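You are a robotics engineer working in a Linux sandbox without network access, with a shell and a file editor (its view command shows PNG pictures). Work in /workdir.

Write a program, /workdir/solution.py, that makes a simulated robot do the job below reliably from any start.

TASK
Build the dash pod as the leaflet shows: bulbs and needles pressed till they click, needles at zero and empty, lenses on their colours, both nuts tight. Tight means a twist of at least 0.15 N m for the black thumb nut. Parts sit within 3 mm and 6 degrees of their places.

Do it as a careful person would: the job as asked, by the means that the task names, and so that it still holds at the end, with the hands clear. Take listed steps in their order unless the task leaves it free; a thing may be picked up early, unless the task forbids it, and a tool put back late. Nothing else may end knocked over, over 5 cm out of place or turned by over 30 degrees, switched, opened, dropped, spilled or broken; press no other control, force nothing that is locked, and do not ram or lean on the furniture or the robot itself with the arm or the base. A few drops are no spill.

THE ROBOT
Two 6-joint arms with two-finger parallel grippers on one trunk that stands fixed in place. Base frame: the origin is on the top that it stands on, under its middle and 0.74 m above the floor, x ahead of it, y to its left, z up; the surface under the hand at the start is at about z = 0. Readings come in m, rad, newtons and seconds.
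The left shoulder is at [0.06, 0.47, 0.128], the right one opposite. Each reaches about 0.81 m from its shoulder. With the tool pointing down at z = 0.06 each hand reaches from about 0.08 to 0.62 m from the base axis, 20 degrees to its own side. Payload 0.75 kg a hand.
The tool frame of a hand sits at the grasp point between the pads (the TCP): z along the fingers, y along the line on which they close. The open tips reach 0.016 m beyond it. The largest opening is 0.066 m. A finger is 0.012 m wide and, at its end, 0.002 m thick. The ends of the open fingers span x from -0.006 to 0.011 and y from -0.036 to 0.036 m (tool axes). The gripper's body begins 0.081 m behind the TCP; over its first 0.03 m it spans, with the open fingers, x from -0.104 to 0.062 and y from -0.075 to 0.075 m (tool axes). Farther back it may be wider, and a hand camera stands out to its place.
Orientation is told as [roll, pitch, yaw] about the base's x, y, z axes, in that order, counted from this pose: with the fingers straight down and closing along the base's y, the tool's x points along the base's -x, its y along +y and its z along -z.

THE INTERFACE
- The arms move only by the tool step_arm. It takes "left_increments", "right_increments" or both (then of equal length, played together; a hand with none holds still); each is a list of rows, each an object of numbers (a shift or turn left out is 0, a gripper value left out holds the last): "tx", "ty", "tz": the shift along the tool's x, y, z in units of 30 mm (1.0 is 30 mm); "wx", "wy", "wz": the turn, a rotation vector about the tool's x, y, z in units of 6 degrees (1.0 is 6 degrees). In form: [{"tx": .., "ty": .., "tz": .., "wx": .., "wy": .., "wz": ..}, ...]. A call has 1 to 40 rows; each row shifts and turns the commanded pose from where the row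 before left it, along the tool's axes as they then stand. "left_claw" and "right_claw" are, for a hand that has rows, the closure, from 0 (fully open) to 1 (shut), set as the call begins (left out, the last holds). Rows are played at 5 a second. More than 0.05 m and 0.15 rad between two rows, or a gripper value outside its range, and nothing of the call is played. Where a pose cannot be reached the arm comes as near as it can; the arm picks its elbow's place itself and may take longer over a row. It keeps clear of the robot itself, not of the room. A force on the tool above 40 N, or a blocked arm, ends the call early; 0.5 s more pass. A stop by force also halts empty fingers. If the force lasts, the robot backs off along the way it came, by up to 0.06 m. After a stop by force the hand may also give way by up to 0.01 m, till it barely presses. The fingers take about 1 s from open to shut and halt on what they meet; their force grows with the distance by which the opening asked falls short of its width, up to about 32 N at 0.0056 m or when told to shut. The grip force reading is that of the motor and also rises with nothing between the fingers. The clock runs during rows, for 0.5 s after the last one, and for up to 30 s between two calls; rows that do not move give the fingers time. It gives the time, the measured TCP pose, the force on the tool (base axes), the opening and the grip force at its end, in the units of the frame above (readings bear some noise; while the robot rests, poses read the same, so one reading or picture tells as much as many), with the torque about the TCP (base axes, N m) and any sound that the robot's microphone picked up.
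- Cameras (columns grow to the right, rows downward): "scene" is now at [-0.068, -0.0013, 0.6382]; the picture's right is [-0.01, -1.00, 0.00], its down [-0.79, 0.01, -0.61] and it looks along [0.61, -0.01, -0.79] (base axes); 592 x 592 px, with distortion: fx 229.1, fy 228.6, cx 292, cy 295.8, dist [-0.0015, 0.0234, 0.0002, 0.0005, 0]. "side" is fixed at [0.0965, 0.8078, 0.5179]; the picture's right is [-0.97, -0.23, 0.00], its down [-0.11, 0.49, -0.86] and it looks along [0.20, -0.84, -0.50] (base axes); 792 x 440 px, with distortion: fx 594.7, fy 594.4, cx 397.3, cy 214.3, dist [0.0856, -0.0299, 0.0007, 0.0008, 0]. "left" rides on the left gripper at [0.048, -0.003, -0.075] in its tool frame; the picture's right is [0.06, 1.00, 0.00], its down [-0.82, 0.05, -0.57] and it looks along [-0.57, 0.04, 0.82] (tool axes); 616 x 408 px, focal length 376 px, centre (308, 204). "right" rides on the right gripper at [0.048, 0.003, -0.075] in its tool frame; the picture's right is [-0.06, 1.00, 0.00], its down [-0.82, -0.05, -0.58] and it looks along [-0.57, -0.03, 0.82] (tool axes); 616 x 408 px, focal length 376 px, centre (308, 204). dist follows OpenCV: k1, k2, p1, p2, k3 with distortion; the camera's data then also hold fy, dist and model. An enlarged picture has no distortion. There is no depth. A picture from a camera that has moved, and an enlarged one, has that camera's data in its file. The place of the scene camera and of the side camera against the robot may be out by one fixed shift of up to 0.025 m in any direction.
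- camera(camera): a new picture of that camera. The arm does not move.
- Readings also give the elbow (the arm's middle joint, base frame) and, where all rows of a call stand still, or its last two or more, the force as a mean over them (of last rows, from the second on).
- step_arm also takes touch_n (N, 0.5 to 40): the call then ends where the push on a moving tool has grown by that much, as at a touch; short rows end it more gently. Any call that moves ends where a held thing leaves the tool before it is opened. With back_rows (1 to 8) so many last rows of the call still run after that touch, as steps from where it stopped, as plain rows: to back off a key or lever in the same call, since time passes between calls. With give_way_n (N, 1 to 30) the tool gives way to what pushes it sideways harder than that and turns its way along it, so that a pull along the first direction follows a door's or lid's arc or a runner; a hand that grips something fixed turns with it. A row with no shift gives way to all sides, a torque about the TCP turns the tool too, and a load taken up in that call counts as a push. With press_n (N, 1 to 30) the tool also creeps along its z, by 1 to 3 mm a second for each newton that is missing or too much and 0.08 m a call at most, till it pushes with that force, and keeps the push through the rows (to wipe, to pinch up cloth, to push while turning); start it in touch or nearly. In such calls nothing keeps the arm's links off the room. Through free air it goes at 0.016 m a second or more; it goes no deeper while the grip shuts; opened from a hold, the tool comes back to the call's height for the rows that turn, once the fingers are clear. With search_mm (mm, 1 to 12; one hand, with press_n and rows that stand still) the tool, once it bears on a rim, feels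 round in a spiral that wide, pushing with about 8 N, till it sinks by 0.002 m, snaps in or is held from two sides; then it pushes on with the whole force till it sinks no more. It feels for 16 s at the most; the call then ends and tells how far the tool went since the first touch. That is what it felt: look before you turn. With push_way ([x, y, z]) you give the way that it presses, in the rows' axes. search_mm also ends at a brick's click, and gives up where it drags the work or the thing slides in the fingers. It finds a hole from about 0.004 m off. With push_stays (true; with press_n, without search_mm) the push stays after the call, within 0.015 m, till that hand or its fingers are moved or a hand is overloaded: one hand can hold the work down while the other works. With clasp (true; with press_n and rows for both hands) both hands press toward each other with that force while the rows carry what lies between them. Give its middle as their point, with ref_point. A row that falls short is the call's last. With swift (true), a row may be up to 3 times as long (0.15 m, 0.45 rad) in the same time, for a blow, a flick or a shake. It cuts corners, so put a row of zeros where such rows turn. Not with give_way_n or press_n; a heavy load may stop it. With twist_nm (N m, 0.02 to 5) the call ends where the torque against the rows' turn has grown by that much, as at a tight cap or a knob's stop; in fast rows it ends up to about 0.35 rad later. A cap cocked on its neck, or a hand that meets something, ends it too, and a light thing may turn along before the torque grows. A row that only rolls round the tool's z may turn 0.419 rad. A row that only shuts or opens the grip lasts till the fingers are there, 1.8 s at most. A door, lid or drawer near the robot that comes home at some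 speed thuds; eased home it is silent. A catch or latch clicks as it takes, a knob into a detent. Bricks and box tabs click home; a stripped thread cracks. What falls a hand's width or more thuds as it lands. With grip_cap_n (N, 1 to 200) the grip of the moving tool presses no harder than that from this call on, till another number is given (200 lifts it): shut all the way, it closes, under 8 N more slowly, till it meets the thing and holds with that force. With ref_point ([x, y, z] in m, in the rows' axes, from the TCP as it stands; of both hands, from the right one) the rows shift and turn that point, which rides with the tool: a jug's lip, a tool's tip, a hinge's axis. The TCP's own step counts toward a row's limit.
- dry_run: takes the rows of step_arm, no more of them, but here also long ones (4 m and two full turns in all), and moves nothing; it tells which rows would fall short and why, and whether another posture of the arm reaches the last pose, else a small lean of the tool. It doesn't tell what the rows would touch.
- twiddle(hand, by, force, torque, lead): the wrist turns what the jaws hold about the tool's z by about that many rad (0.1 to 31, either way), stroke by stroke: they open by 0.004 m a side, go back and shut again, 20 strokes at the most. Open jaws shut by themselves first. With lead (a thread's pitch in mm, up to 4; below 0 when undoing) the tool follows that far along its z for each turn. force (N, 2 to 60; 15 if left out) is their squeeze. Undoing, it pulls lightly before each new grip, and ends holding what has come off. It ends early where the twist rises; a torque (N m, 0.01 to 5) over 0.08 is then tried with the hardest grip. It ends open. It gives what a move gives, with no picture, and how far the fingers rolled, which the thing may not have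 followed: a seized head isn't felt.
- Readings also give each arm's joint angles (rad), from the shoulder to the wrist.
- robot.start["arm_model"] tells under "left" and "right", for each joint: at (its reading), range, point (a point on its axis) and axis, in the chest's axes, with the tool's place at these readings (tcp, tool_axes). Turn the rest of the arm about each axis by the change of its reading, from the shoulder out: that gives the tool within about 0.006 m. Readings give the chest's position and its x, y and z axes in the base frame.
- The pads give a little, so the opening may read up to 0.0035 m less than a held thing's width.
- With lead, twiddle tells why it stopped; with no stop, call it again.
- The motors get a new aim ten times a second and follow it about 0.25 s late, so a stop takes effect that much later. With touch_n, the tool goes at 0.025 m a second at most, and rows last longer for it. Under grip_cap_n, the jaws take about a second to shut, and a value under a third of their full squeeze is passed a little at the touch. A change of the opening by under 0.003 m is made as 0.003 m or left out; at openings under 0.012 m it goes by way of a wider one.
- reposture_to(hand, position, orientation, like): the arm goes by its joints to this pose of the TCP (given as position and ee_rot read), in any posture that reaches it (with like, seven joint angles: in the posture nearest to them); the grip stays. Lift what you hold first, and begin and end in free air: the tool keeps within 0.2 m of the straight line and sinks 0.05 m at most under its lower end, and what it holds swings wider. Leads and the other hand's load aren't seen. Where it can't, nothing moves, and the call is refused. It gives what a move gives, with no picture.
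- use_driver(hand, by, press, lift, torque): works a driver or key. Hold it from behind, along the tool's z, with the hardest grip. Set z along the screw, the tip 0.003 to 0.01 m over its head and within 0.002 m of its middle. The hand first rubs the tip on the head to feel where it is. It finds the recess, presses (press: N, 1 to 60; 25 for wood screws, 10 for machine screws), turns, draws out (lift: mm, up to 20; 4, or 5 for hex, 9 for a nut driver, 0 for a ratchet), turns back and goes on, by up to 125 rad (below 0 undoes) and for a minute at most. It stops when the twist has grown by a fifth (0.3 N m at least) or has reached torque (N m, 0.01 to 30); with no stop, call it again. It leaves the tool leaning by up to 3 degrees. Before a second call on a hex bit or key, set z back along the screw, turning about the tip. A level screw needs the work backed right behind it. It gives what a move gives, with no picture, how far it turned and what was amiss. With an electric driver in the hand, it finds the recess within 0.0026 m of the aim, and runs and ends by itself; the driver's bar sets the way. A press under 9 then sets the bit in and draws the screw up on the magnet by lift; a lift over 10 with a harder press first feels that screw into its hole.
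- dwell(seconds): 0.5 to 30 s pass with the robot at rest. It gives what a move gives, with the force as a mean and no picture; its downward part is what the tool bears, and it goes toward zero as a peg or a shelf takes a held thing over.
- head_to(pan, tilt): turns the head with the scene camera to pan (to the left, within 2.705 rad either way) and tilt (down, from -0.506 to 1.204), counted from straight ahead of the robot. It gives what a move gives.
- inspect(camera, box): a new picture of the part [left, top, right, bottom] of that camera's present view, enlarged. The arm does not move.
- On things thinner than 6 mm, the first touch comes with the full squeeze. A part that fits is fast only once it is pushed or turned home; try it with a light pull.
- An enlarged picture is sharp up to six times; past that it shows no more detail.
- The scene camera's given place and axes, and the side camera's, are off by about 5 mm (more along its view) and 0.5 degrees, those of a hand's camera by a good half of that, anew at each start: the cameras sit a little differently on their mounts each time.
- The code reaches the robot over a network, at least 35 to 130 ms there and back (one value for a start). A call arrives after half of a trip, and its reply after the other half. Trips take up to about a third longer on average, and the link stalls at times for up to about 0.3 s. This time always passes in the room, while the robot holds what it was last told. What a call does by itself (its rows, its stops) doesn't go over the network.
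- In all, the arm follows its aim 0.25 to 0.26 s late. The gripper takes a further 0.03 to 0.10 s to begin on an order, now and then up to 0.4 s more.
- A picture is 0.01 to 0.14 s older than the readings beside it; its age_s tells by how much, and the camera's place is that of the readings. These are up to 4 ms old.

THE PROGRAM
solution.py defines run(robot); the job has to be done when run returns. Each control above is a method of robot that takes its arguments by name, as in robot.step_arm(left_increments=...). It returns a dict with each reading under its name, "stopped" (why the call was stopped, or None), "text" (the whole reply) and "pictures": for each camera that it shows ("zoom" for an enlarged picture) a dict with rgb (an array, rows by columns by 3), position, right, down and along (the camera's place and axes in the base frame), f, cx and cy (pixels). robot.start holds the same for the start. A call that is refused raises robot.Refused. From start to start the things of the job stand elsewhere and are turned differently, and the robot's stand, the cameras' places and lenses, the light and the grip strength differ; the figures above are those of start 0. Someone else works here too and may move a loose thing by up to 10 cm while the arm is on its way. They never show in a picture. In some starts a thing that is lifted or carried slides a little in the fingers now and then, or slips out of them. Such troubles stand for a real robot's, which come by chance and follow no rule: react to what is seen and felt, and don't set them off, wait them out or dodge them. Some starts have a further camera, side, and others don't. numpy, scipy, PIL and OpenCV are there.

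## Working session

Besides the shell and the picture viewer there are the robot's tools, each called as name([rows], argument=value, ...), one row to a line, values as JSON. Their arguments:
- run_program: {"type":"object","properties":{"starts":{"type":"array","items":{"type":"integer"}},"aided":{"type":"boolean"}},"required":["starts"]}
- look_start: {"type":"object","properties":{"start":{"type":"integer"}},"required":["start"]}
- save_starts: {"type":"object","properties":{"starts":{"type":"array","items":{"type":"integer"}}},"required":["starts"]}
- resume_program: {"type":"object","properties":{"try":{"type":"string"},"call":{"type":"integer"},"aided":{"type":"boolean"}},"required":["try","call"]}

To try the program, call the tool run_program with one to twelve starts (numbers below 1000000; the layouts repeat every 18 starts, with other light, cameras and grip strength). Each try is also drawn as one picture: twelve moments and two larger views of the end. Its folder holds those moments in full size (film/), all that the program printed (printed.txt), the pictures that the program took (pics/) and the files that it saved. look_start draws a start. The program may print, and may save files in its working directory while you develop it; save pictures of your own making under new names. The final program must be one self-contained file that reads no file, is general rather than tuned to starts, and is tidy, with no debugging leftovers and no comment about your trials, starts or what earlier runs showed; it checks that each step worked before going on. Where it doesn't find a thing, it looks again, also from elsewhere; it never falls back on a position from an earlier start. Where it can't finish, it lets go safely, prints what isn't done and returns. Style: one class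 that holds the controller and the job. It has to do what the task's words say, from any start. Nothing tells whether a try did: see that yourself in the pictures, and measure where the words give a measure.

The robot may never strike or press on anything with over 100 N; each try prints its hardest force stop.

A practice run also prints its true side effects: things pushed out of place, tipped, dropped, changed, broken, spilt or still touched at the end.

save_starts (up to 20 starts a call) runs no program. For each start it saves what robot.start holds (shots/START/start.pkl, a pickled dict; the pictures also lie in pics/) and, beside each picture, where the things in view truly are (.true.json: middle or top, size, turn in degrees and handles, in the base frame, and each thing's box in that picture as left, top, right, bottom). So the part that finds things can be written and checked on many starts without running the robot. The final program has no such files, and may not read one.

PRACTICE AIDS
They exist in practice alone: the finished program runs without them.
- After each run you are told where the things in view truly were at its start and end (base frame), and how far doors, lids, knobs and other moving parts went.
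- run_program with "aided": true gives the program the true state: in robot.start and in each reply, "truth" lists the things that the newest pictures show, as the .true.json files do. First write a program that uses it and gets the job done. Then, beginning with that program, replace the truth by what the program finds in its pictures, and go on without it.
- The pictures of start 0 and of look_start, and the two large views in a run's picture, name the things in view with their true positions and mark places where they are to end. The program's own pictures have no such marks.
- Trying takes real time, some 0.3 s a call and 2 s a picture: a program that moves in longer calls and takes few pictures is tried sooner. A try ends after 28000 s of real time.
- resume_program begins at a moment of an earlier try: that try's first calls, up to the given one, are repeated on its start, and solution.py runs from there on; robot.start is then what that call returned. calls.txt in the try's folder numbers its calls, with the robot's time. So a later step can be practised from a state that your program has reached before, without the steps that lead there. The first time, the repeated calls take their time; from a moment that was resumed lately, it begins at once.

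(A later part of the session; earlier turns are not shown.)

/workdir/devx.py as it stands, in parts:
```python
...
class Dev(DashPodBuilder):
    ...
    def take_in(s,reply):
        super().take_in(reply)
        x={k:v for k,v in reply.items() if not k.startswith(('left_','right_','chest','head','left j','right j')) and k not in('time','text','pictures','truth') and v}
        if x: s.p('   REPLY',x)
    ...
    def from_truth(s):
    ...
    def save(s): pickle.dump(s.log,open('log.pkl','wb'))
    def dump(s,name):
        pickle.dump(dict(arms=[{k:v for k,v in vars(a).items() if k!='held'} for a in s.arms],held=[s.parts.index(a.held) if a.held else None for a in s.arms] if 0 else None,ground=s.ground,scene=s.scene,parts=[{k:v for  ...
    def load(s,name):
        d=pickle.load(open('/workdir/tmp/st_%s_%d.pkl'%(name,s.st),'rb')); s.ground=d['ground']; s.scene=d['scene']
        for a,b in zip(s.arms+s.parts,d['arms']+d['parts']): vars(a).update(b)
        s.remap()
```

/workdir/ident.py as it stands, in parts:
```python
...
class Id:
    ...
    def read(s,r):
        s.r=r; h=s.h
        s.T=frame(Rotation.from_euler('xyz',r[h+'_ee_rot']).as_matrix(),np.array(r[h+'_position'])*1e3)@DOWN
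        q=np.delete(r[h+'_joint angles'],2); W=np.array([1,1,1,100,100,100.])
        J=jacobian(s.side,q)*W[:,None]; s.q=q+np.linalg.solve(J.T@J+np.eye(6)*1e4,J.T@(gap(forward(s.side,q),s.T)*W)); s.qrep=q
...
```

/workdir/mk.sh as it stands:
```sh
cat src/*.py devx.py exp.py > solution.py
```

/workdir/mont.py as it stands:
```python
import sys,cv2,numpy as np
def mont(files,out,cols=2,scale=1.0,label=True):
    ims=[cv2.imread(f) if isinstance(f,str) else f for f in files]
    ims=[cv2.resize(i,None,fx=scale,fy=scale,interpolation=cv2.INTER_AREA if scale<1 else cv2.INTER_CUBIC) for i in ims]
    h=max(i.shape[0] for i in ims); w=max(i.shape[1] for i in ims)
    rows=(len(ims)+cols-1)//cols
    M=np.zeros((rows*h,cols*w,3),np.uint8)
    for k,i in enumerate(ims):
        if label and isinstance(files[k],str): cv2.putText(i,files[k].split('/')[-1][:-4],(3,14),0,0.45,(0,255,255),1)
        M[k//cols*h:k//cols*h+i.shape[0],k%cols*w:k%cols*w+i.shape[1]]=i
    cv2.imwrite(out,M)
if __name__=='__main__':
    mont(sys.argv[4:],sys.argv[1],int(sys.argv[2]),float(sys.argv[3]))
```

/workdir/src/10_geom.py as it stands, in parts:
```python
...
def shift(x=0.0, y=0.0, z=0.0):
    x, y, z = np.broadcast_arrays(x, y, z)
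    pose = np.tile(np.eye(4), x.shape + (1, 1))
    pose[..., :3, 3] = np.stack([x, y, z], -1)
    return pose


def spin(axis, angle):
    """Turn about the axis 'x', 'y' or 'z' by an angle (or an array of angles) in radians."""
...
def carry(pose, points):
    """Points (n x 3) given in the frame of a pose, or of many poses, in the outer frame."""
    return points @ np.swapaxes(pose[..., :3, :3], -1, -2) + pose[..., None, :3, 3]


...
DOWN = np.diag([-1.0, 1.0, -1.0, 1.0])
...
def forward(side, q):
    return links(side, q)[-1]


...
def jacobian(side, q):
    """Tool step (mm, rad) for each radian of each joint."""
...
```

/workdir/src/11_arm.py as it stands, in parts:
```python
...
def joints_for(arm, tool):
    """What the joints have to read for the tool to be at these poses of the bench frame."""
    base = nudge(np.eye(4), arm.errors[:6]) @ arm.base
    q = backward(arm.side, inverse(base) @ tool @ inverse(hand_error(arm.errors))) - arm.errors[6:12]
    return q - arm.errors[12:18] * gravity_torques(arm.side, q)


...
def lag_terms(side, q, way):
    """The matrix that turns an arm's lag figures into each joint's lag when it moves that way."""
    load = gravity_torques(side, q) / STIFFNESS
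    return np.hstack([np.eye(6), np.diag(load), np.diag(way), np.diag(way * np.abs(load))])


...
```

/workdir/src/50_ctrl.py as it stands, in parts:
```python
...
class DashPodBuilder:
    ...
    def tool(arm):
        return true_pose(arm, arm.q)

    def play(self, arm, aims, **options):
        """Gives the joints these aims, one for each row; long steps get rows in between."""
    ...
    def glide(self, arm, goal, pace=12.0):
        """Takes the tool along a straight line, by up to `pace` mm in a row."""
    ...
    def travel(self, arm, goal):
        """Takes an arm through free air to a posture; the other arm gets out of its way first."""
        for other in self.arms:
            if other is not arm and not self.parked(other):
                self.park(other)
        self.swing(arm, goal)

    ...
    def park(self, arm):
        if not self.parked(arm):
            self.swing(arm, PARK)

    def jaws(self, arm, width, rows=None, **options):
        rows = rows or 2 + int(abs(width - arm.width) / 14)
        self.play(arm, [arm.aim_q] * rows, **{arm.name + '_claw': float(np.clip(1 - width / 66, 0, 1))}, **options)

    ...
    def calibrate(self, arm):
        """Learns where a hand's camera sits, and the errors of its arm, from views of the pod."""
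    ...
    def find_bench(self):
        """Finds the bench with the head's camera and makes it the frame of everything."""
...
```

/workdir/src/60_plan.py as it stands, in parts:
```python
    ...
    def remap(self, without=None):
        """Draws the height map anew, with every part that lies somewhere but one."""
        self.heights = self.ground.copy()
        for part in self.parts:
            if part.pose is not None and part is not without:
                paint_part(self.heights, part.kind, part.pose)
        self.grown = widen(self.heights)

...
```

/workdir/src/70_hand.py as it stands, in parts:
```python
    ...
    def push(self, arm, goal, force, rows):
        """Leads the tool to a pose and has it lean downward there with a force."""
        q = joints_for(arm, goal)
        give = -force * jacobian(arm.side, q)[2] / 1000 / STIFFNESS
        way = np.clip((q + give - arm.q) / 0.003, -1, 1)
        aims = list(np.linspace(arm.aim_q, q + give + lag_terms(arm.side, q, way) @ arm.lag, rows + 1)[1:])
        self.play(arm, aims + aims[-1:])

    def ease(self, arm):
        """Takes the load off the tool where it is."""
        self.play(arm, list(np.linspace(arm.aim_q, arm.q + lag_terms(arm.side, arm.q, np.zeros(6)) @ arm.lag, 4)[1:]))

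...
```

resume_program(try="017_start7", call=57, aided=true)

```text
start 7: the program ran to its end; ended at 560 s after 312 calls; force stops 0; side effects: none; picture: runs/018_start7/film.png
truly, at the start (base frame, m): green lamp lens middle [0.424, 0.26, 0.027], turned -6.0 degrees; blue lamp lens middle [0.315, 0.15, 0.027], turned -90.0 degrees; red lamp lens middle [0.417, 0.334, 0.027], turned -154.0 degrees; orange lamp lens middle [0.314, 0.231, 0.027], turned 79.0 degrees; speedometer middle [0.41, 0.183, 0.027], turned -90.0 degrees; fuel gauge middle [0.292, 0.337, 0.027], turned -98.0 degrees; dash pod cover middle [0.411, -0.248, 0.034], turned -90.0 degrees; dash bulb middle [0.25, 0.295, 0.025], turned -90.0 degrees; dash bulb middle [0.25, 0.255, 0.025], turned -90.0 degrees; dash bulb middle [0.25, 0.215, 0.025], turned -90.0 degrees; dash bulb middle [0.227, 0.161, 0.018], turned 8.0 degrees; dash bulb middle [0.25, 0.135, 0.025], turned -90.0 degrees; long needle middle [0.251, -0.147, 0.017], turned -171.0 degrees; short needle middle [0.288, -0.247, 0.017], turned 139.0 degrees; black thumb nut middle [0.191, -0.266, 0.012], turned 88.0 degrees; black thumb nut middle [0.321, -0.339, 0.019], turned -111.0 degrees
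truly, at the end (base frame, m): green lamp lens middle [0.323, 0.042, 0.041], turned 58.0 degrees; blue lamp lens middle [0.323, 0.007, 0.041], turned -1.0 degrees; red lamp lens middle [0.323, -0.026, 0.041], turned 66.0 degrees; orange lamp lens middle [0.323, -0.06, 0.041], turned -30.0 degrees; speedometer middle [0.376, 0.018, 0.045], turned -91.0 degrees; fuel gauge middle [0.382, -0.063, 0.041], turned -90.0 degrees; dash pod cover middle [0.411, -0.248, 0.034], turned -90.0 degrees; dash bulb middle [0.323, -0.061, 0.039], turned -179.0 degrees; dash bulb middle [0.356, -0.027, 0.039], turned 44.0 degrees; dash bulb middle [0.323, -0.027, 0.04], turned 104.0 degrees; dash bulb middle [0.227, 0.161, 0.018], turned 8.0 degrees; dash bulb middle [0.323, 0.007, 0.04], turned 158.0 degrees; long needle middle [0.251, -0.147, 0.017], turned -171.0 degrees; short needle middle [0.382, -0.056, 0.055], turned -90.0 degrees; black thumb nut middle [0.191, -0.266, 0.012], turned 88.0 degrees; black thumb nut middle [0.321, -0.339, 0.019], turned -111.0 degrees
no grasp was found for the bulb
no grasp was found for the long needle
```

```bash
cd /workdir && grep -v look runs/018_start7/log.txt | cut -c1-130 | awk 'NR<60 || /TRUTH|TROUB|REPLY|grasp [a-z]/'; grep -v look runs/018_start7/log.txt | sed -n '/grasp fuel/,$p' | grep -v settle| cut -c1-130; python3 mont.py tmp/m.png 12 0.5 runs/018_start7/ov/*.jpg
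```

```text
108    REPLY {'arm_model': {'left': {'at': [0.88418, 0.1686, 0.00017, 1.26344, 0.00035, 1.72613, 0.87965], 'range': [[-3.05433, 3.
108 grasp bulb 0 18 23 3.7936039143427784
121 refit #1 bulb share 0.86 moved [ 0.04  0.05 -0.04 -2.47 -0.41 -0.08] at [-99.88 304.52  12.77]
122 refit #2 bulb share 0.82 moved [-0.01  0.12 -0.07 -1.34 -0.81  0.  ] at [-99.71 304.36  12.72]
124    settle [-0.18 -0.89 -1.01 -0.03  0.08  0.15] dq [ 1.05  4.55 -1.68  2.26 -1.83  2.67]
126    settle [ 0.92  0.42  0.12 -0.04  0.28  0.05] dq [-6.16  1.65 -2.99  3.84  2.22 -8.46]
127    settle [ 0.13 -0.97 -0.79 -0.07 -0.1   0.17] dq [ 1.65  3.26 -1.08  0.06 -3.34  5.39]
127 at grasp [-0.13  0.97  0.79  0.07  0.1  -0.17] w 17.7 F [ 0.3 -0.8  3. ]
129 closed [ 0.5   1.45  0.75  0.23 -0.04 -0.27] w 10.2 F [-0.46  0.1   2.72]
131 grip #3 bulb share 0.80 moved [ 0.05  0.56  0.02 -4.49  0.13 -0.33] at [-99.87 303.55  43.81]
136 grip #4 bulb share 0.71 moved [-0.11 -0.06  0.    0.19  0.55 -0.26] at [-26.17 -50.45  56.46]
137 grip #5 bulb share 0.72 moved [ 0.    0.   -0.16 -0.14  0.27  0.19] at [-23.97 -52.34  41.09]
139    settle [ 0.62 -1.04  3.45 -0.85 -0.09 -0.08] dq [ -1.72 -12.11  11.51   1.75 -14.12   2.83]
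140    settle [ 0.92 -1.32  2.78 -0.74 -0.1   0.09] dq [-1.61 -6.76  3.82  1.12 -9.11  3.96]
142    settle [ 0.16 -1.45  2.19 -0.52 -0.17 -0.2 ] dq [ 0.32 -5.74  4.27 -0.67 -8.71  0.62]
144    settle [ 0.58 -0.87  3.31 -0.5  -0.13  0.14] dq [-0.57 -5.64  0.13 -0.11 -2.46  3.23]
145    settle [ 0.84 -0.65  3.67 -0.37 -0.06  0.06] dq [-1.4  -4.67 -3.33  1.25  1.19 -1.21]
147    settle [ 0.77 -0.51  3.59 -0.33 -0.1  -0.11] dq [-1.19 -6.11 -0.11  0.45 -1.13 -3.07]
147 over [-0.77  0.51  5.41  0.33  0.1   0.11] w 10.2 F [-1.5  5.   1.2]
148 pushed 0 [-0.66  0.11  3.41  0.26  0.07  0.03] w 10.2 F [-0.6  1.3  3. ]
150 pushed 3 [ 0.26 -0.07  1.05 -0.11  0.16  0.14] w 10.2 F [-1.3  3.4 11.3]
151 pushed 8 [-0.14  0.44  0.94 -0.61  1.18  0.79] w 10.2 F [ 2.   2.3 13.9]
152    REPLY {'heard': 'snap'}
152 pushed 14 [-0.34  0.14 -0.8  -1.38  2.7   1.45] w 10.2 F [ 5.4 -7.3 19.7]
154 grip #6 bulb share 0.80 moved [-0.45 -0.06  0.32  0.13 -0.07 -0.19] at [-27.67 -50.86  26.67]
154 pushed -1 [-0.67  0.14 -0.33 -1.12  2.81  1.29] w 10.2 F [ 0.5 -1.1 -0.1]
158 refit #7 bulb share 0.80 moved [-0.38 -0.6   0.35 -0.78  0.84  0.14] at [-28.22 -51.63  27.04]
158 TRUTH dash bulb [-27. -51.  39.] 0 -179.0
158 grasp bulb 0 21 11 3.2683621961405396
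166 refit #8 bulb share 0.81 moved [ 0.22  0.02  0.09  0.08 -0.23  0.05] at [-99.73 265.03  12.89]
167 refit #9 bulb share 0.70 moved [-0.09  0.15 -0.01 -1.11 -0.66 -0.31] at [-99.68 264.94  12.89]
169    settle [-0.24  0.08 -0.6  -0.14 -0.09  0.01] dq [ 0.08 -1.03  3.59  0.6  -5.38 -0.08]
169 at grasp [ 0.24 -0.08  0.6   0.14  0.09 -0.01] w 17.4 F [ 0.3 -0.8  2.9]
171 closed [-0.1  -0.46  0.58  0.01  0.22 -0.08] w 10.2 F [ 1.14 -1.04  3.69]
173 grip #10 bulb share 0.82 moved [-0.21 -0.17 -0.41  0.59 -0.08  0.64] at [-101.48  265.55   41.45]
179 grip #11 bulb share 0.87 moved [ 0.12 -0.    0.01  0.28  0.01  0.02] at [  8.11 -16.71  56.46]
180 grip #12 bulb share 0.92 moved [ 0.   -0.03  0.2   0.01 -0.25 -0.33] at [  7.64 -16.76  40.03]
182    settle [ 0.16  0.41  1.96 -0.1  -0.17  0.11] dq [ 0.1  -5.84  4.32 -1.9  -1.75  2.26]
184    settle [-0.4  -0.56  1.74 -0.38 -0.06  0.15] dq [ 0.24 -6.37  6.68  2.56 -6.61  1.86]
185    settle [-0.28 -0.02  3.35 -0.26 -0.03  0.07] dq [-0.36 -7.28  2.64  2.08  0.5   0.57]
187    settle [ 0.57 -1.8   1.98 -0.48 -0.34  0.19] dq [ 1.26 -3.76  1.34 -0.72 -8.29  4.03]
188    settle [-1.64 -0.67 -0.41 -0.19  0.29  0.27] dq [ 1.03 -1.64  4.85  5.5  -3.71  4.63]
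190    settle [-0.65  0.06 -2.24 -0.05 -0.14 -0.  ] dq [  1.58  -2.34  11.97  -1.42 -11.89   0.56]
190 over [ 0.65 -0.06 11.24  0.05  0.14  0.  ] w 10.2 F [ 1.7 -1.9  2.7]
191 pushed 0 [ 0.34 -1.31  5.45 -0.14  0.09 -0.08] w 10.2 F [ 3.4 -3.3 12.5]
193 pushed 3 [ 0.29 -0.5   1.02  0.14 -0.34 -0.23] w 10.2 F [ 3.4 -6.8 10.6]
194 pushed 8 [ 0.32 -0.29  0.85  0.51 -1.02 -0.57] w 10.2 F [-1.3 -0.5 13.1]
196 pushed 14 [ 0.07  0.6   0.6   1.04 -1.38 -0.95] w 10.2 F [ 2.2 -6.1 18.3]
197    REPLY {'heard': 'snap'}
197 pushed 20 [ 0.58  1.97 -3.54  1.66 -1.78 -1.2 ] w 10.2 F [  3.5 -10.1  21.4]
198 grip #13 bulb share 0.83 moved [-0.08 -0.58  0.28 -5.09  0.39  0.01] at [  6.33 -16.67  23.79]
198 pushed -1 [ 0.33  0.33 -3.21 -3.41 -1.44 -1.12] w 10.2 F [ 0.3 -0.8 -0.1]
203 refit #14 bulb share 0.83 moved [ 0.03 -0.35  0.21  0.03  1.4  -0.45] at [  6.06 -17.01  24.  ]
203 TRUTH dash bulb [  6. -17.  39.] 0 44.0
203 grasp bulb 0 23 3 3.1411705996515864
209 refit #15 bulb share 0.77 moved [ 0.06 -0.04  0.12 -0.03 -0.79 -0.27] at [-99.77 224.96  12.92]
211 refit #16 bulb share 0.69 moved [-0.09  0.17  0.15  0.01  0.4  -0.23] at [-99.95 225.12  13.07]
213    settle [-0.11  0.6  -0.28  0.26 -0.22  0.01] dq [ 2.71 -0.21  1.46 -7.29  0.04  7.36]
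213 at grasp [ 0.11 -0.6   0.28 -0.26  0.22 -0.01] w 17.1 F [-0.3 -0.1  3.4]
248 TRUTH dash bulb [-27. -17.  40.] 0 104.0
248 grasp bulb 0 22 3 2.818682959259567
288 TRUTH dash bulb [-27.  17.  40.] 0 160.0
288 TROUBLE no grasp was found for the bulb
288 grasp orange lens 0 7 13 2.9408922447021375
325 TRUTH orange lamp lens [-27. -50.  41.] 0 -30.0
325 grasp red lens 0 10 21 2.706859192480449
369 TRUTH red lamp lens [-27. -16.  41.] 0 66.0
369 grasp blue lens 0 23 5 2.598440840759212
409 TRUTH blue lamp lens [-27.  17.  41.] 0 -1.0
409 grasp green lens 0 19 5 2.304157779931635
443 TRUTH green lamp lens [-27.  52.  41.] 0 58.0
443 grasp fuel gauge 0 12 29 3.461373968293441
476 TRUTH fuel gauge [ 32. -53.  41.] 0 -90.0
476 grasp speedometer 0 8 5 2.7455821803722307
512 TRUTH speedometer [26. 28. 45.] 7 -91.0
512 grasp short needle 1 0 5 3.6715069114607894
554    REPLY {'heard': 'snap'}
560 TRUTH short needle [ 32. -46.  55.] 0 -90.0
560 TROUBLE no grasp was found for the long needle
443 grasp fuel gauge 0 12 29 3.461373968293441
448 refit #57 fuel gauge share 0.71 moved [-0.44 -0.5  -0.47 -0.25  0.    0.22] at [-58.03 349.49  11.77]
450 refit #58 fuel gauge share 0.72 moved [-0.03  0.32 -0.07  0.05  0.28 -0.05] at [-58.13 349.81  11.69]
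455 at grasp [-0.44 -1.01  0.43 -0.69  0.2   0.06] w 46.5 F [-0.3  0.5  3.3]
456 closed [-0.56 -1.    0.23 -0.67  0.26  0.03] w 38.7 F [-0.29  1.01  4.67]
458 grip #59 fuel gauge share 0.73 moved [-0.46 -0.08  0.28  0.17 -0.09  0.57] at [-59.54 349.74  42.16]
463 grip #60 fuel gauge share 0.77 moved [-0.05  0.02  0.    0.    0.06 -0.5 ] at [ 31.4  -49.67  64.85]
465 grip #61 fuel gauge share 0.78 moved [-0.01  0.   -0.01  0.01  0.02 -0.14] at [ 31.89 -50.33  43.84]
466 over [ 0.01  0.   12.76  0.26  0.36  0.19] w 38.7 F [ 4.  -4.2  1.9]
468 pushed 0 [-0.14 -0.59  1.17 -0.05  0.18 -0.06] w 38.7 F [ 1.5 -1.6  1.8]
470 pushed 3 [-0.51 -0.05 -0.02  0.1   0.19 -0.03] w 38.7 F [ 4.7 -6.4  9.8]
471 grip #62 fuel gauge share 0.77 moved [ 0.    0.02  0.    0.03 -0.04 -0.08] at [ 31.45 -49.84  26.58]
471 pushed -1 [-0.55  0.16  0.58  0.31 -0.04 -0.13] w 38.7 F [-6.   9.3 -2.2]
476 refit #63 fuel gauge share 0.74 moved [-0.09 -0.03 -1.79 -0.48  0.18  0.24] at [ 31.5  -50.32  26.36]
476 TRUTH fuel gauge [ 32. -53.  41.] 0 -90.0
476 grasp speedometer 0 8 5 2.7455821803722307
487 refit #64 speedometer share 0.80 moved [-0.09 -0.17 -0.   -0.   -0.14 -0.  ] at [ 59.95 189.75  12.25]
489 refit #65 speedometer share 0.80 moved [-0.01 -0.15 -0.08 -0.17  0.2  -0.05] at [ 59.88 189.56  12.18]
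492 at grasp [ 0.09  0.67  0.33 -0.13  0.05 -0.22] w 65.7 F [1.9 0.2 4.1]
494 closed [-0.39  0.88 -0.07 -0.06  0.12 -0.12] w 58.5 F [-2.93  2.47  2.88]
496 grip #66 speedometer share 0.78 moved [-0.67  0.65 -0.09 -0.03  0.18  0.05] at [ 58.4  189.54  39.27]
499 grip #67 speedometer share 0.76 moved [ 0.04  0.05  0.07  0.07 -0.08 -0.01] at [26.46 26.62 62.  ]
501 grip #68 speedometer share 0.77 moved [ 0.02  0.02  0.03  0.06 -0.03 -0.01] at [25.91 27.21 38.85]
503 over [ 0.19 -0.04 13.6   0.17  0.17 -0.01] w 58.5 F [ 4.5 -4.7  1.4]
505 pushed 0 [ 0.02 -1.2   6.05 -0.17 -0.04  0.09] w 58.5 F [ 4.2 -6.6 11.7]
506 pushed 3 [-0.25 -1.46  5.69 -0.44 -0.35  0.23] w 58.5 F [ 4.1 -6.4 14.2]
507 grip #69 speedometer share 0.75 moved [-0.07 -0.06  0.17  1.94 -3.99 -0.43] at [27.88 24.43 33.55]
507 pushed -1 [ 1.88 -1.57  7.55  1.31 -4.55 -0.28] w 58.5 F [ 5.7 -7.9 -0.2]
512 refit #70 speedometer share 0.79 moved [-0.9   0.97 -4.11  5.78  2.58 -0.13] at [26.56 26.72 30.21]
512 TRUTH speedometer [26. 28. 45.] 7 -91.0
512 grasp short needle 1 0 5 3.6715069114607894
526 refit #71 short needle share 0.75 moved [ 0.41 -0.28  0.21 -0.71 -1.26 -0.09] at [ -64.79 -234.45   12.11]
528 refit #72 short needle share 0.76 moved [ 0.14  0.05 -0.03 -0.25  0.28  0.03] at [ -64.68 -234.43   12.08]
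531 at grasp [ 0.58  0.58 -0.3   0.23  0.26 -0.05] w 19.5 F [-0.3  0.2  4.1]
532 closed [ 1.06  0.72 -0.86  0.1   0.07 -0.16] w 11.7 F [ 0.21 -0.07  4.82]
534 grip #73 short needle share 0.77 moved [ 0.94  0.38 -0.53  0.45  0.59  0.66] at [ -64.58 -235.15   41.62]
540 grip #74 short needle share 0.86 moved [-0.06  0.26 -0.09  1.02 -0.53 -0.67] at [ 33.66 -48.79  76.03]
542 grip #75 short needle share 0.85 moved [ 0.02  0.08 -0.26 -0.21  0.12 -0.11] at [ 35.03 -50.04  62.25]
551 over [ 0.19  0.13  5.87 -0.2   0.1  -0.02] w 11.7 F [2.2 4.  2.3]
553 pushed 0 [ 0.53  0.45  3.88  0.25 -0.26  0.  ] w 11.7 F [6.3 6.8 9.9]
554    REPLY {'heard': 'snap'}
554 pushed 3 [-0.13  0.07 -0.69 -0.21 -0.13  0.16] w 11.7 F [1.9 2.1 5.8]
555 grip #76 short needle share 0.75 moved [ 0.03  0.05 -0.24 -0.41  0.15 -0.11] at [ 31.95 -49.92  49.1 ]
555 pushed -1 [-0.05  0.08 -0.9  -0.73 -0.14  0.12] w 11.7 F [2.5 1.2 0.7]
560 refit #77 short needle share 0.78 moved [ 0.03 -0.32  0.07  1.75 -0.19 -0.17] at [ 31.99 -50.08  49.03]
560 TRUTH short needle [ 32. -46.  55.] 0 -90.0
560 TROUBLE no grasp was found for the long needle
```

View /workdir/tmp/m.png

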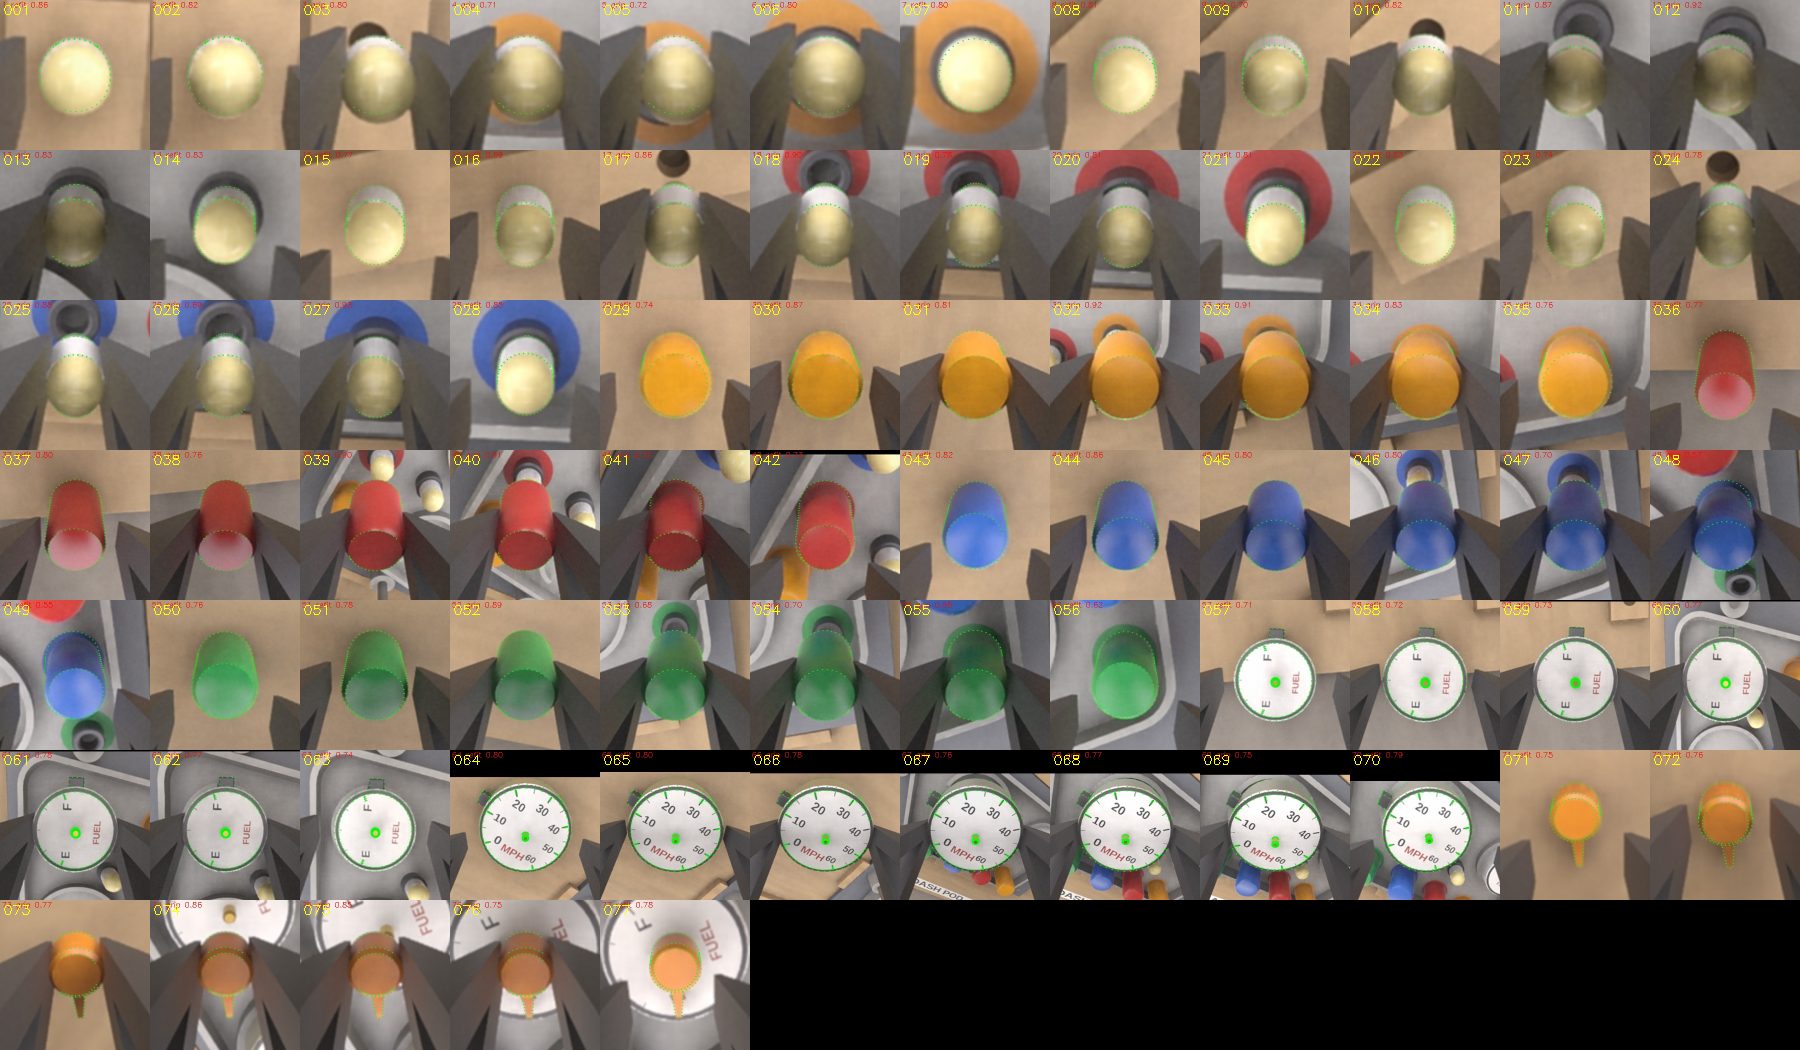

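```bash
cd /workdir && grep -v look runs/018_start7/log.txt | sed -n '/^203 grasp/,/grasp fuel/p' | grep -E "pushed|over|REPLY|closed|grasp [a-z]"| cut -c1-110; cat > t.py <<'E'
import glob,time,pickle
exec(''.join(open(f).read() for f in sorted(glob.glob('src/*.py')))+open('devx.py').read())
L=[e for e in pickle.load(open('runs/018_start7/log.pkl','rb')) if e['kind']=='push']
X=[];Y=[]
for e in L:
    J=jacobian(e['side'],e['q']); tau=J[:3].T@e['force']/1e3+J[3:].T@e['torque']
    d=e['aim_q']-e['q']-lag_terms(e['side'],e['q'],np.zeros(6))@e['lag']
    X.append(d);Y.append(-tau)
    if e['F'] and e['F'][0]>=8: print(e['F'],(d*1e3).round(0),'tau',-tau,'K',-tau/d)
X=np.array(X);Y=np.array(Y)
print([np.polyfit(X[:,j],Y[:,j],1).round(2) for j in range(6)])
E
python3 t.py
```

```text
203 grasp bulb 0 23 3 3.1411705996515864
214 closed [ 0.1  -0.5   0.04 -0.24  0.22 -0.01] w 10.2 F [-0.89  0.82  2.71]
234 over [-0.4   0.95  6.28  0.44  0.1  -0.01] w 10.2 F [ 6.1 -9.7  3.7]
236 pushed 0 [-0.17  0.01  1.38 -0.07  0.01  0.03] w 10.2 F [  8.5 -14.    5.6]
237 pushed 3 [ 0.02  0.21  1.21  0.4  -0.4  -0.17] w 10.2 F [-7.  10.6  5.3]
238 pushed 8 [ 0.27  0.01  1.1   0.48 -0.7  -0.38] w 10.2 F [ 1.3 -3.5 15. ]
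240 pushed 14 [ 0.49 -0.17  0.47  0.48 -1.01 -0.43] w 10.2 F [ 3.5 -9.3 22.7]
241 pushed 20 [ 0.86 -0.02 -2.05  0.73 -1.18 -0.92] w 9.9 F [ 2.4 -8.3 25.2]
242 pushed 26 [ 0.94 -0.01 -2.06  0.82 -1.56 -0.87] w 9.9 F [  6.2 -16.3  33.7]
244 pushed -1 [-0.05  0.26 -0.64  1.01 -2.8  -0.93] w 9.9 F [-1.   1.6  0.5]
248 grasp bulb 0 22 3 2.818682959259567
261 closed [-1.01  0.18 -0.27  0.05  0.15  0.02] w 10.2 F [ 0.22 -0.76  3.89]
273 over [ 0.25 -0.37  9.53  0.05 -0.12 -0.24] w 10.2 F [ 1.6 -2.4  3.6]
275 pushed 0 [-0.57 -0.06  0.57  0.03  0.05  0.05] w 10.2 F [ 3.4 -5.9  6.8]
276 pushed 3 [-0.43 -0.32  0.48 -0.03 -0.02  0.04] w 10.2 F [ 0.3 -1.5  9.3]
278 pushed 8 [-0.17 -0.08  0.36  0.17 -0.32 -0.29] w 10.2 F [-2.8  3.1 13.5]
279 pushed 14 [-0.1   0.15  0.23  0.26 -0.51 -0.56] w 10.2 F [ 0.5 -3.  20.8]
280 pushed 20 [-0.04  0.32 -1.1   0.56 -0.78 -0.51] w 10.2 F [ 1.9 -5.5 24.1]
282 pushed 26 [ 0.03  0.31 -1.13  0.59 -1.02 -0.82] w 10.2 F [ 2.9 -8.7 28.7]
283 pushed -1 [ 0.18  0.11  0.05  0.52 -2.75 -0.91] w 9.9 F [ 4.8 -9.6  4.7]
288 TROUBLE no grasp was found for the bulb
288 grasp orange lens 0 7 13 2.9408922447021375
299 closed [ 0.   -0.4  -0.99  0.05  0.03 -0.04] w 19.5 F [ 3.1  -2.85  6.27]
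315 over [-0.61  0.27 26.61 -0.08  0.11  0.08] w 19.5 F [  8.8 -18.7   1.1]
318 pushed 0 [ 0.32  0.58  0.19  0.13 -0.2   0.01] w 19.5 F [-3.   7.6  0.8]
319 pushed 3 [0.35 0.52 0.16 0.2  0.04 0.15] w 19.5 F [-5.7 12.   4.7]
320 pushed -1 [-0.07  0.39  0.62  0.57  0.96 -0.01] w 19.5 F [-1.1  1.6 -1.2]
325 grasp red lens 0 10 21 2.706859192480449
345 closed [-1.44 -0.72 -0.04 -0.54  0.13 -0.08] w 19.8 F [ 1.63 -1.08  4.13]
359 over [ 0.07 -0.01 26.45  0.19 -0.06 -0.02] w 19.8 F [0.1 1.1 1.3]
362 pushed 0 [-0.42 -0.    2.72  0.03  0.12 -0.08] w 19.8 F [ 1.6 -3.4  3.7]
363 pushed 3 [ 0.2   0.59 -0.51  0.08 -0.17 -0.15] w 19.8 F [ 1.1 -2.3  6.4]
364 pushed -1 [-1.05  2.14  0.53  1.96  1.09  0.03] w 19.8 F [ 3.  -5.9 -0.8]
369 grasp blue lens 0 23 5 2.598440840759212
382 closed [-0.48  0.76 -0.11  0.12  0.18 -0.31] w 19.5 F [ 0.35 -0.37  3.72]
398 over [-0.13  0.68 27.06  0.07  0.11 -0.06] w 19.5 F [-2.1  4.   2.2]
402 pushed 0 [ 0.85 -2.2   6.87 -0.51 -0.11 -0.2 ] w 19.5 F [ 1.5 -2.5 12.7]
403 pushed 3 [-0.17 -1.44  0.48 -0.05 -0.15 -0.27] w 19.5 F [-6.6  8.7  5.4]
404 pushed -1 [ 0.27 -2.53  1.75 -1.57 -0.93 -0.39] w 19.5 F [-4.9  7.7 -3.6]
409 grasp green lens 0 19 5 2.304157779931635
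421 closed [-0.   -0.01 -0.48 -0.17  0.27 -0.1 ] w 19.5 F [-3.36  1.96  3.3 ]
432 over [ 0.06 -0.11 28.05  0.02  0.22  0.03] w 19.5 F [-1.5  2.   1.6]
436 pushed 0 [ 0.14  0.56  2.35  0.03  0.16 -0.06] w 19.5 F [0.  0.4 3. ]
437 pushed 3 [ 0.11  0.72 -0.2   0.11 -0.12 -0.21] w 19.5 F [-0.7  1.2  4.1]
438 pushed -1 [-0.02  0.71  0.09  0.18 -0.05 -0.4 ] w 19.5 F [ 1.3 -2.  -2.8]
443 grasp fuel gauge 0 12 29 3.461373968293441
(8,) [ 9. 34. 22. 33.  1.  1.] tau [1.57 8.15 4.31 1.65 0.13 0.03] K [181.49 238.59 196.6   50.    94.96  49.  ]
(14,) [19. 46. 34. 43.  9.  3.] tau [ 0.96 11.99  8.31  2.2   1.94  0.11] K [ 49.46 257.99 246.64  50.63 215.76  38.51]
(8,) [-9. 32. 21. -5.  7. -1.] tau [-0.78  7.76  4.48 -0.67  0.6   0.03] K [ 90.18 243.05 215.22 129.89  82.22 -22.23]
(14,) [-12.  44.  31. -12.   6.  -1.] tau [-0.72 11.05  7.67 -0.85  1.9  -0.  ] K [ 58.3  251.54 244.65  72.37 299.9    3.54]
(20,) [-15.  52.  36. -17.  14.  -1.] tau [-1.25 13.15  9.71 -1.16  2.78 -0.04] K [ 83.93 252.98 270.12  70.14 193.96  49.62]
(8,) [ -7.  29.  25.   2. -10.  -1.] tau [-0.27  8.54  5.16 -0.27  0.58  0.  ] K [  37.04  292.01  209.97 -130.06  -56.78   -2.47]
(14,) [-9. 43. 28. -3. -5. -2.] tau [-0.73 13.21  8.77 -0.44  1.7   0.04] K [  80.6   305.07  318.42  155.65 -360.83  -19.11]
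(20,) [-10.  51.  36.  -6.  -4.   4.] tau [-1.   14.57  9.23 -0.57  1.44  0.02] K [  96.81  284.6   258.26   89.74 -408.67    5.56]
(26,) [-13.  66.  40.  -8.   0.   3.] tau [-1.22 20.1  13.91 -0.66  3.3   0.06] K [  95.81  305.18  351.84   78.55 6935.07   19.62]
(8,) [-4. 31. 17. -4. -1. -0.] tau [-0.45  7.    3.01 -0.23 -0.65 -0.02] K [122.93 227.04 174.55  55.49 660.43  67.16]
(14,) [-6. 44. 23. -6.  0.  3.] tau [-0.57 11.21  6.83 -0.32  0.56  0.02] K [  90.28  256.94  298.07   50.18 2111.34    5.79]
(20,) [-9. 53. 31. -5.  1. -0.] tau [-0.56 13.07  8.45 -0.37  1.02 -0.  ] K [ 62.35 247.57 272.46  67.08 715.92  16.61]
(26,) [-10.  66.  36.  -7.   4.  -0.] tau [-0.98 15.8  10.73 -0.57  1.72  0.05] K [  93.27  239.12  296.44   78.27  407.63 -763.95]
[array([78.56,  0.06]), array([258.78,  -0.31]), array([260.71,  -0.79]), array([51.43, -0.06]), array([60.85,  0.78]), array([1.52, 0.  ])]
```

```bash
cd /workdir && python3 - <<'E'
s=open('devx.py').read()
s=s[:s.index("    def dump(")]+'''    def dump(s):
        s.take_in(s.robot.dwell(seconds=0.5)); s.p('DUMP',s.reply['time'])
        d=dict(arms=[dict(vars(a),held=[p is a.held for p in s.parts]) for a in s.arms],other={k:v for k,v in vars(s).items() if k in('ground','scene','leaflet')},parts=[{k:v for k,v in vars(p).items() if k not in('kind','seat')} for p in s.parts])
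        d['other']['ground']=s.ground.astype(np.float16)
        import gzip; pickle.dump(d,gzip.open('st_%.1f.pkl'%s.reply['time'],'wb',1))
    def load(s):
        import glob,gzip
        f=sorted(glob.glob('/workdir/runs/*_start%d/st_%.1f.pkl'%(s.st,s.reply['time'])))[-1]; d=pickle.load(gzip.open(f,'rb')); vars(s).update(d['other']); s.ground=s.ground.astype(np.float32)
        for a,b in zip(s.arms+s.parts,d['arms']+d['parts']): vars(a).update(b)
        for a in s.arms: a.held=next((p for p,h in zip(s.parts,a.held) if h),None)
        s.remap()
    def begin(s):
        if s.robot.start['time']>5: return s.load()
        for a in s.arms: s.park(a)
        s.find_bench(); s.from_truth()
        for a in s.arms: s.calibrate(a)
        s.dump()
'''
s=s.replace("'pictures','truth')","'pictures','truth','arm_model')")
open('devx.py','w').write(s)
import pickle,gzip,types
d=pickle.load(open('tmp/st_cal_7.pkl','rb'))
for a in d['arms']: a['held']=[False]*16
for p in d['parts']: p.pop('seat')
d['other']=dict(ground=d.pop('ground'),scene=d.pop('scene'))
pickle.dump(d,gzip.open('runs/017_start7/st_107.6.pkl','wb'))
E
cat > exp.py <<'E'
def run(robot):
    d=Dev(robot); d.begin(); a=d.arms[0]; rng=np.random.default_rng(0)
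    d.jaws(a,0)
    try:
      for az,lean in ((0,0),(0.3,0.5),(1.3,-0.5)):
        T=shift(-100,70,12.5)@spin('z',az)@spin('y',lean)@DOWN@shift(-3.4,0,-17)
        d.travel(a,joints_for(a,shift(z=25)@T)); d.glide(a,shift(z=5)@T,5); d.push(a,T,0,3); T=d.tool(a); q0=a.q
        give=-20*jacobian(1,q0)[2]/1000/np.array([60,260,260,50,60,40]); base=q0+give+lag_terms(1,q0,np.zeros(6))@a.lag
        d.play(a,list(np.linspace(a.aim_q,base,5)[1:]))
        for i in range(26):
            aim=base+rng.uniform(-1,1,6)*[.03,.012,.015,.04,.04,.03]
            try: d.play(a,[(a.aim_q+aim)/2,aim,aim])
            except Trouble as e: print(e)
            d.log.append(dict(k=az,q=a.q,aim=a.aim_q,F=a.force,T=a.torque,lag=a.lag,tool=d.tool(a)))
        d.ease(a); d.glide(a,shift(z=40)@T)
    finally: d.save()
E
sh mk.sh
```

```text
(no output)
```

resume_program(try="017_start7", call=57, aided=true)

```text
start 7: the program ran to its end; ended at 242 s after 100 calls; force stops 0; side effects: none; picture: runs/019_start7/film.png
truly, at the start (base frame, m): green lamp lens middle [0.424, 0.26, 0.027], turned -6.0 degrees; blue lamp lens middle [0.315, 0.15, 0.027], turned -90.0 degrees; red lamp lens middle [0.417, 0.334, 0.027], turned -154.0 degrees; orange lamp lens middle [0.314, 0.231, 0.027], turned 79.0 degrees; speedometer middle [0.41, 0.183, 0.027], turned -90.0 degrees; fuel gauge middle [0.292, 0.337, 0.027], turned -98.0 degrees; dash pod cover middle [0.411, -0.248, 0.034], turned -90.0 degrees; dash bulb middle [0.25, 0.295, 0.025], turned -90.0 degrees; dash bulb middle [0.25, 0.255, 0.025], turned -90.0 degrees; dash bulb middle [0.25, 0.215, 0.025], turned -90.0 degrees; dash bulb middle [0.227, 0.161, 0.018], turned 8.0 degrees; dash bulb middle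 [0.25, 0.135, 0.025], turned -90.0 degrees; long needle middle [0.251, -0.147, 0.017], turned -171.0 degrees; short needle middle [0.288, -0.247, 0.017], turned 139.0 degrees; black thumb nut middle [0.191, -0.266, 0.012], turned 88.0 degrees; black thumb nut middle [0.321, -0.339, 0.019], turned -111.0 degrees
truly, at the end (base frame, m): green lamp lens middle [0.424, 0.26, 0.027], turned -6.0 degrees; blue lamp lens middle [0.315, 0.15, 0.027], turned -90.0 degrees; red lamp lens middle [0.417, 0.334, 0.027], turned -154.0 degrees; orange lamp lens middle [0.314, 0.231, 0.027], turned 79.0 degrees; speedometer middle [0.41, 0.183, 0.027], turned -90.0 degrees; fuel gauge middle [0.292, 0.337, 0.027], turned -97.0 degrees; dash pod cover middle [0.411, -0.248, 0.034], turned -90.0 degrees; dash bulb middle [0.25, 0.295, 0.025], turned -90.0 degrees; dash bulb middle [0.25, 0.255, 0.025], turned -90.0 degrees; dash bulb middle [0.25, 0.215, 0.025], turned -90.0 degrees; dash bulb middle [0.227, 0.161, 0.018], turned -41.0 degrees; dash bulb middle [0.25, 0.135, 0.025], turned -90.0 degrees; long needle middle [0.251, -0.147, 0.017], turned -171.0 degrees; short needle middle [0.288, -0.247, 0.017], turned 139.0 degrees; black thumb nut middle [0.191, -0.266, 0.012], turned 88.0 degrees; black thumb nut middle [0.321, -0.339, 0.019], turned -111.0 degrees
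```

```bash
cd /workdir && cat > t.py <<'E'
import glob,time,pickle
exec(''.join(open(f).read() for f in sorted(glob.glob('src/*.py')))+open('devx.py').read())
from scipy.optimize import least_squares
L=pickle.load(open(sorted(glob.glob('runs/*_start7'))[-1]+'/log.pkl','rb'))
D=np.array([e['aim']-e['q']-lag_terms(1,e['q'],np.zeros(6))@e['lag'] for e in L]); J=np.array([jacobian(1,e['q']) for e in L]); Q=np.array([e['q'] for e in L])
W=np.sign(np.diff(Q,axis=0,prepend=Q[:1])); G=np.array([[0,0.3,1.3].index(e['k']) for e in L])
F=np.array([e['F'] for e in L]);T=np.array([e['T'] for e in L])
tau=-(np.einsum('nij,ni->nj',J[:,:3],F)/1e3+np.einsum('nij,ni->nj',J[:,3:],T))
for j in range(6):
    A=np.c_[D[:,j],W[:,j],np.eye(3)[G]]; x=np.linalg.lstsq(A,tau[:,j],rcond=None)[0]; print(j,x,'res',np.std(A@x-tau[:,j]),'sd',np.std(tau[:,j]))
for e,d in list(zip(L,D))[::6]: print(carry(e['tool'],np.array([[3.4,0,15.9]]))[0],(d*1e3).round(0),e['F'],e['T'])
# geometric
R=np.array([forward(1,q)[:3,:3]@[3.4,0,15.9] for q in Q]); Jt=(J[:,:3]+np.cross(J[:,3:],R[:,:,None],axis=1))/1e3
def res(x):
    K=np.array([x[0],260,*x[1:4]]); out=[]
    for d,j,w,g in zip(D,Jt,W,G):
        y=(d[:5]-x[4:9]*w[:5]*1e-3-x[9:].reshape(3,5)[g]*1e-3)/[1.5,3,3,3,3]*1e3; A=(j.T[:5]/K[:,None])/np.array([1.5,3,3,3,3])[:,None]*1e3
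        out.append(y-A@np.linalg.lstsq(A,y,rcond=None)[0])
    return np.r_[np.concatenate(out),(x[4:9]-[2,10,5,3,3])/3,x[9:]/10]
r=least_squares(res,np.r_[60,260,50,60,2,10,5,3,3,np.zeros(15)]); print(r.x,np.std(r.fun), np.sqrt(np.diag(np.linalg.inv(r.jac.T@r.jac)))[:4])
E
python3 t.py
```

```text
0 [66.36 -0.1  -0.05 -0.04 -0.05] res 0.444286189728035 sd 1.169688239597528
1 [242.18  -0.77  -0.26   0.5    0.02] res 1.106456417255486 sd 2.0885019867859658
2 [222.91   0.36  -0.04  -0.18   0.76] res 1.1344282116931153 sd 2.342418103324372
3 [67.87 -0.16 -0.34 -0.66 -0.14] res 0.22249057310066409 sd 1.228152227808994
4 [110.76  -0.46   0.33   0.23  -0.18] res 0.9664385847665167 sd 1.6430890609659332
5 [ 5.77 -0.01  0.03  0.02  0.  ] res 0.03640670057128423 sd 0.04524893054241608
[-99.83  73.46  12.21] [-6. 26.  8. -3.  8.  1.] [-1.7  2.1  8.6] [-0.3  -0.02  0.03]
[-100.94   74.77   11.89] [ -6.  43.  29.   1. -11.  -7.] [ 1.2 -2.9 23.8] [0.04 0.16 0.01]
[-97.91  71.69  11.9 ] [-6. 40. 24.  8.  0. -4.] [-1.4  0.7 17.3] [-0.3  -0.14 -0.02]
[-100.51   72.25   11.95] [-36.  36.  26. -23.   3.  -2.] [-6.8 -3.9 19. ] [-0.3   0.23  0.08]
[-101.34   72.71   11.93] [ -1.  41.   6.   9. -22.  -5.] [-6.4 12.2 21. ] [ 0.36  0.02 -0.09]
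[-104.37   72.58   14.77] [ 10.  26.  10.  -4. -12.  -6.] [-0.4  4.5 14.3] [0.   0.   0.03]
[-101.8    73.27   14.87] [21. 33. 26. -9. 11. -2.] [ 7.8 -8.8 17.7] [-0.11 -0.32  0.06]
[-101.42   73.5    14.5 ] [ 23.  38.  22. -20.   2.   5.] [ 0.5  0.  19.2] [-0.27 -0.13  0.15]
[-101.38   71.55   14.65] [-17.  30.  18. -22. -12.  -7.] [-6.8  4.4 17.6] [-0.22  0.    0.17]
[-100.76   67.4    14.54] [ 16.  33.   5.  19. -28.   4.] [-1.   6.1 21.6] [ 0.39 -0.02 -0.02]
[-99.21  61.39  14.76] [  9.  41.  15.  13. -28.   3.] [ 0.   1.1 24.6] [ 0.35  0.13 -0.01]
[-101.07   63.46   14.82] [  8.  35.   2.  12. -17.   9.] [ 0.9 -0.1 20.5] [0.35 0.13 0.  ]
[-101.75   67.4    14.84] [  8.  39.  21.  17. -23.  -8.] [ 3.  -4.  22.6] [0.25 0.08 0.04]
[ 36.98  89.29  38.47  45.12   6.94   0.6    1.5    1.36   6.3   -1.86  17.51  -1.29   4.45   5.05  -3.68  16.76  -4.75   8.64   4.58  -1.23  19.06 -10.88   2.64   6.1 ] 0.9569029244181138 [4.79 7.62 4.68 5.36]
```

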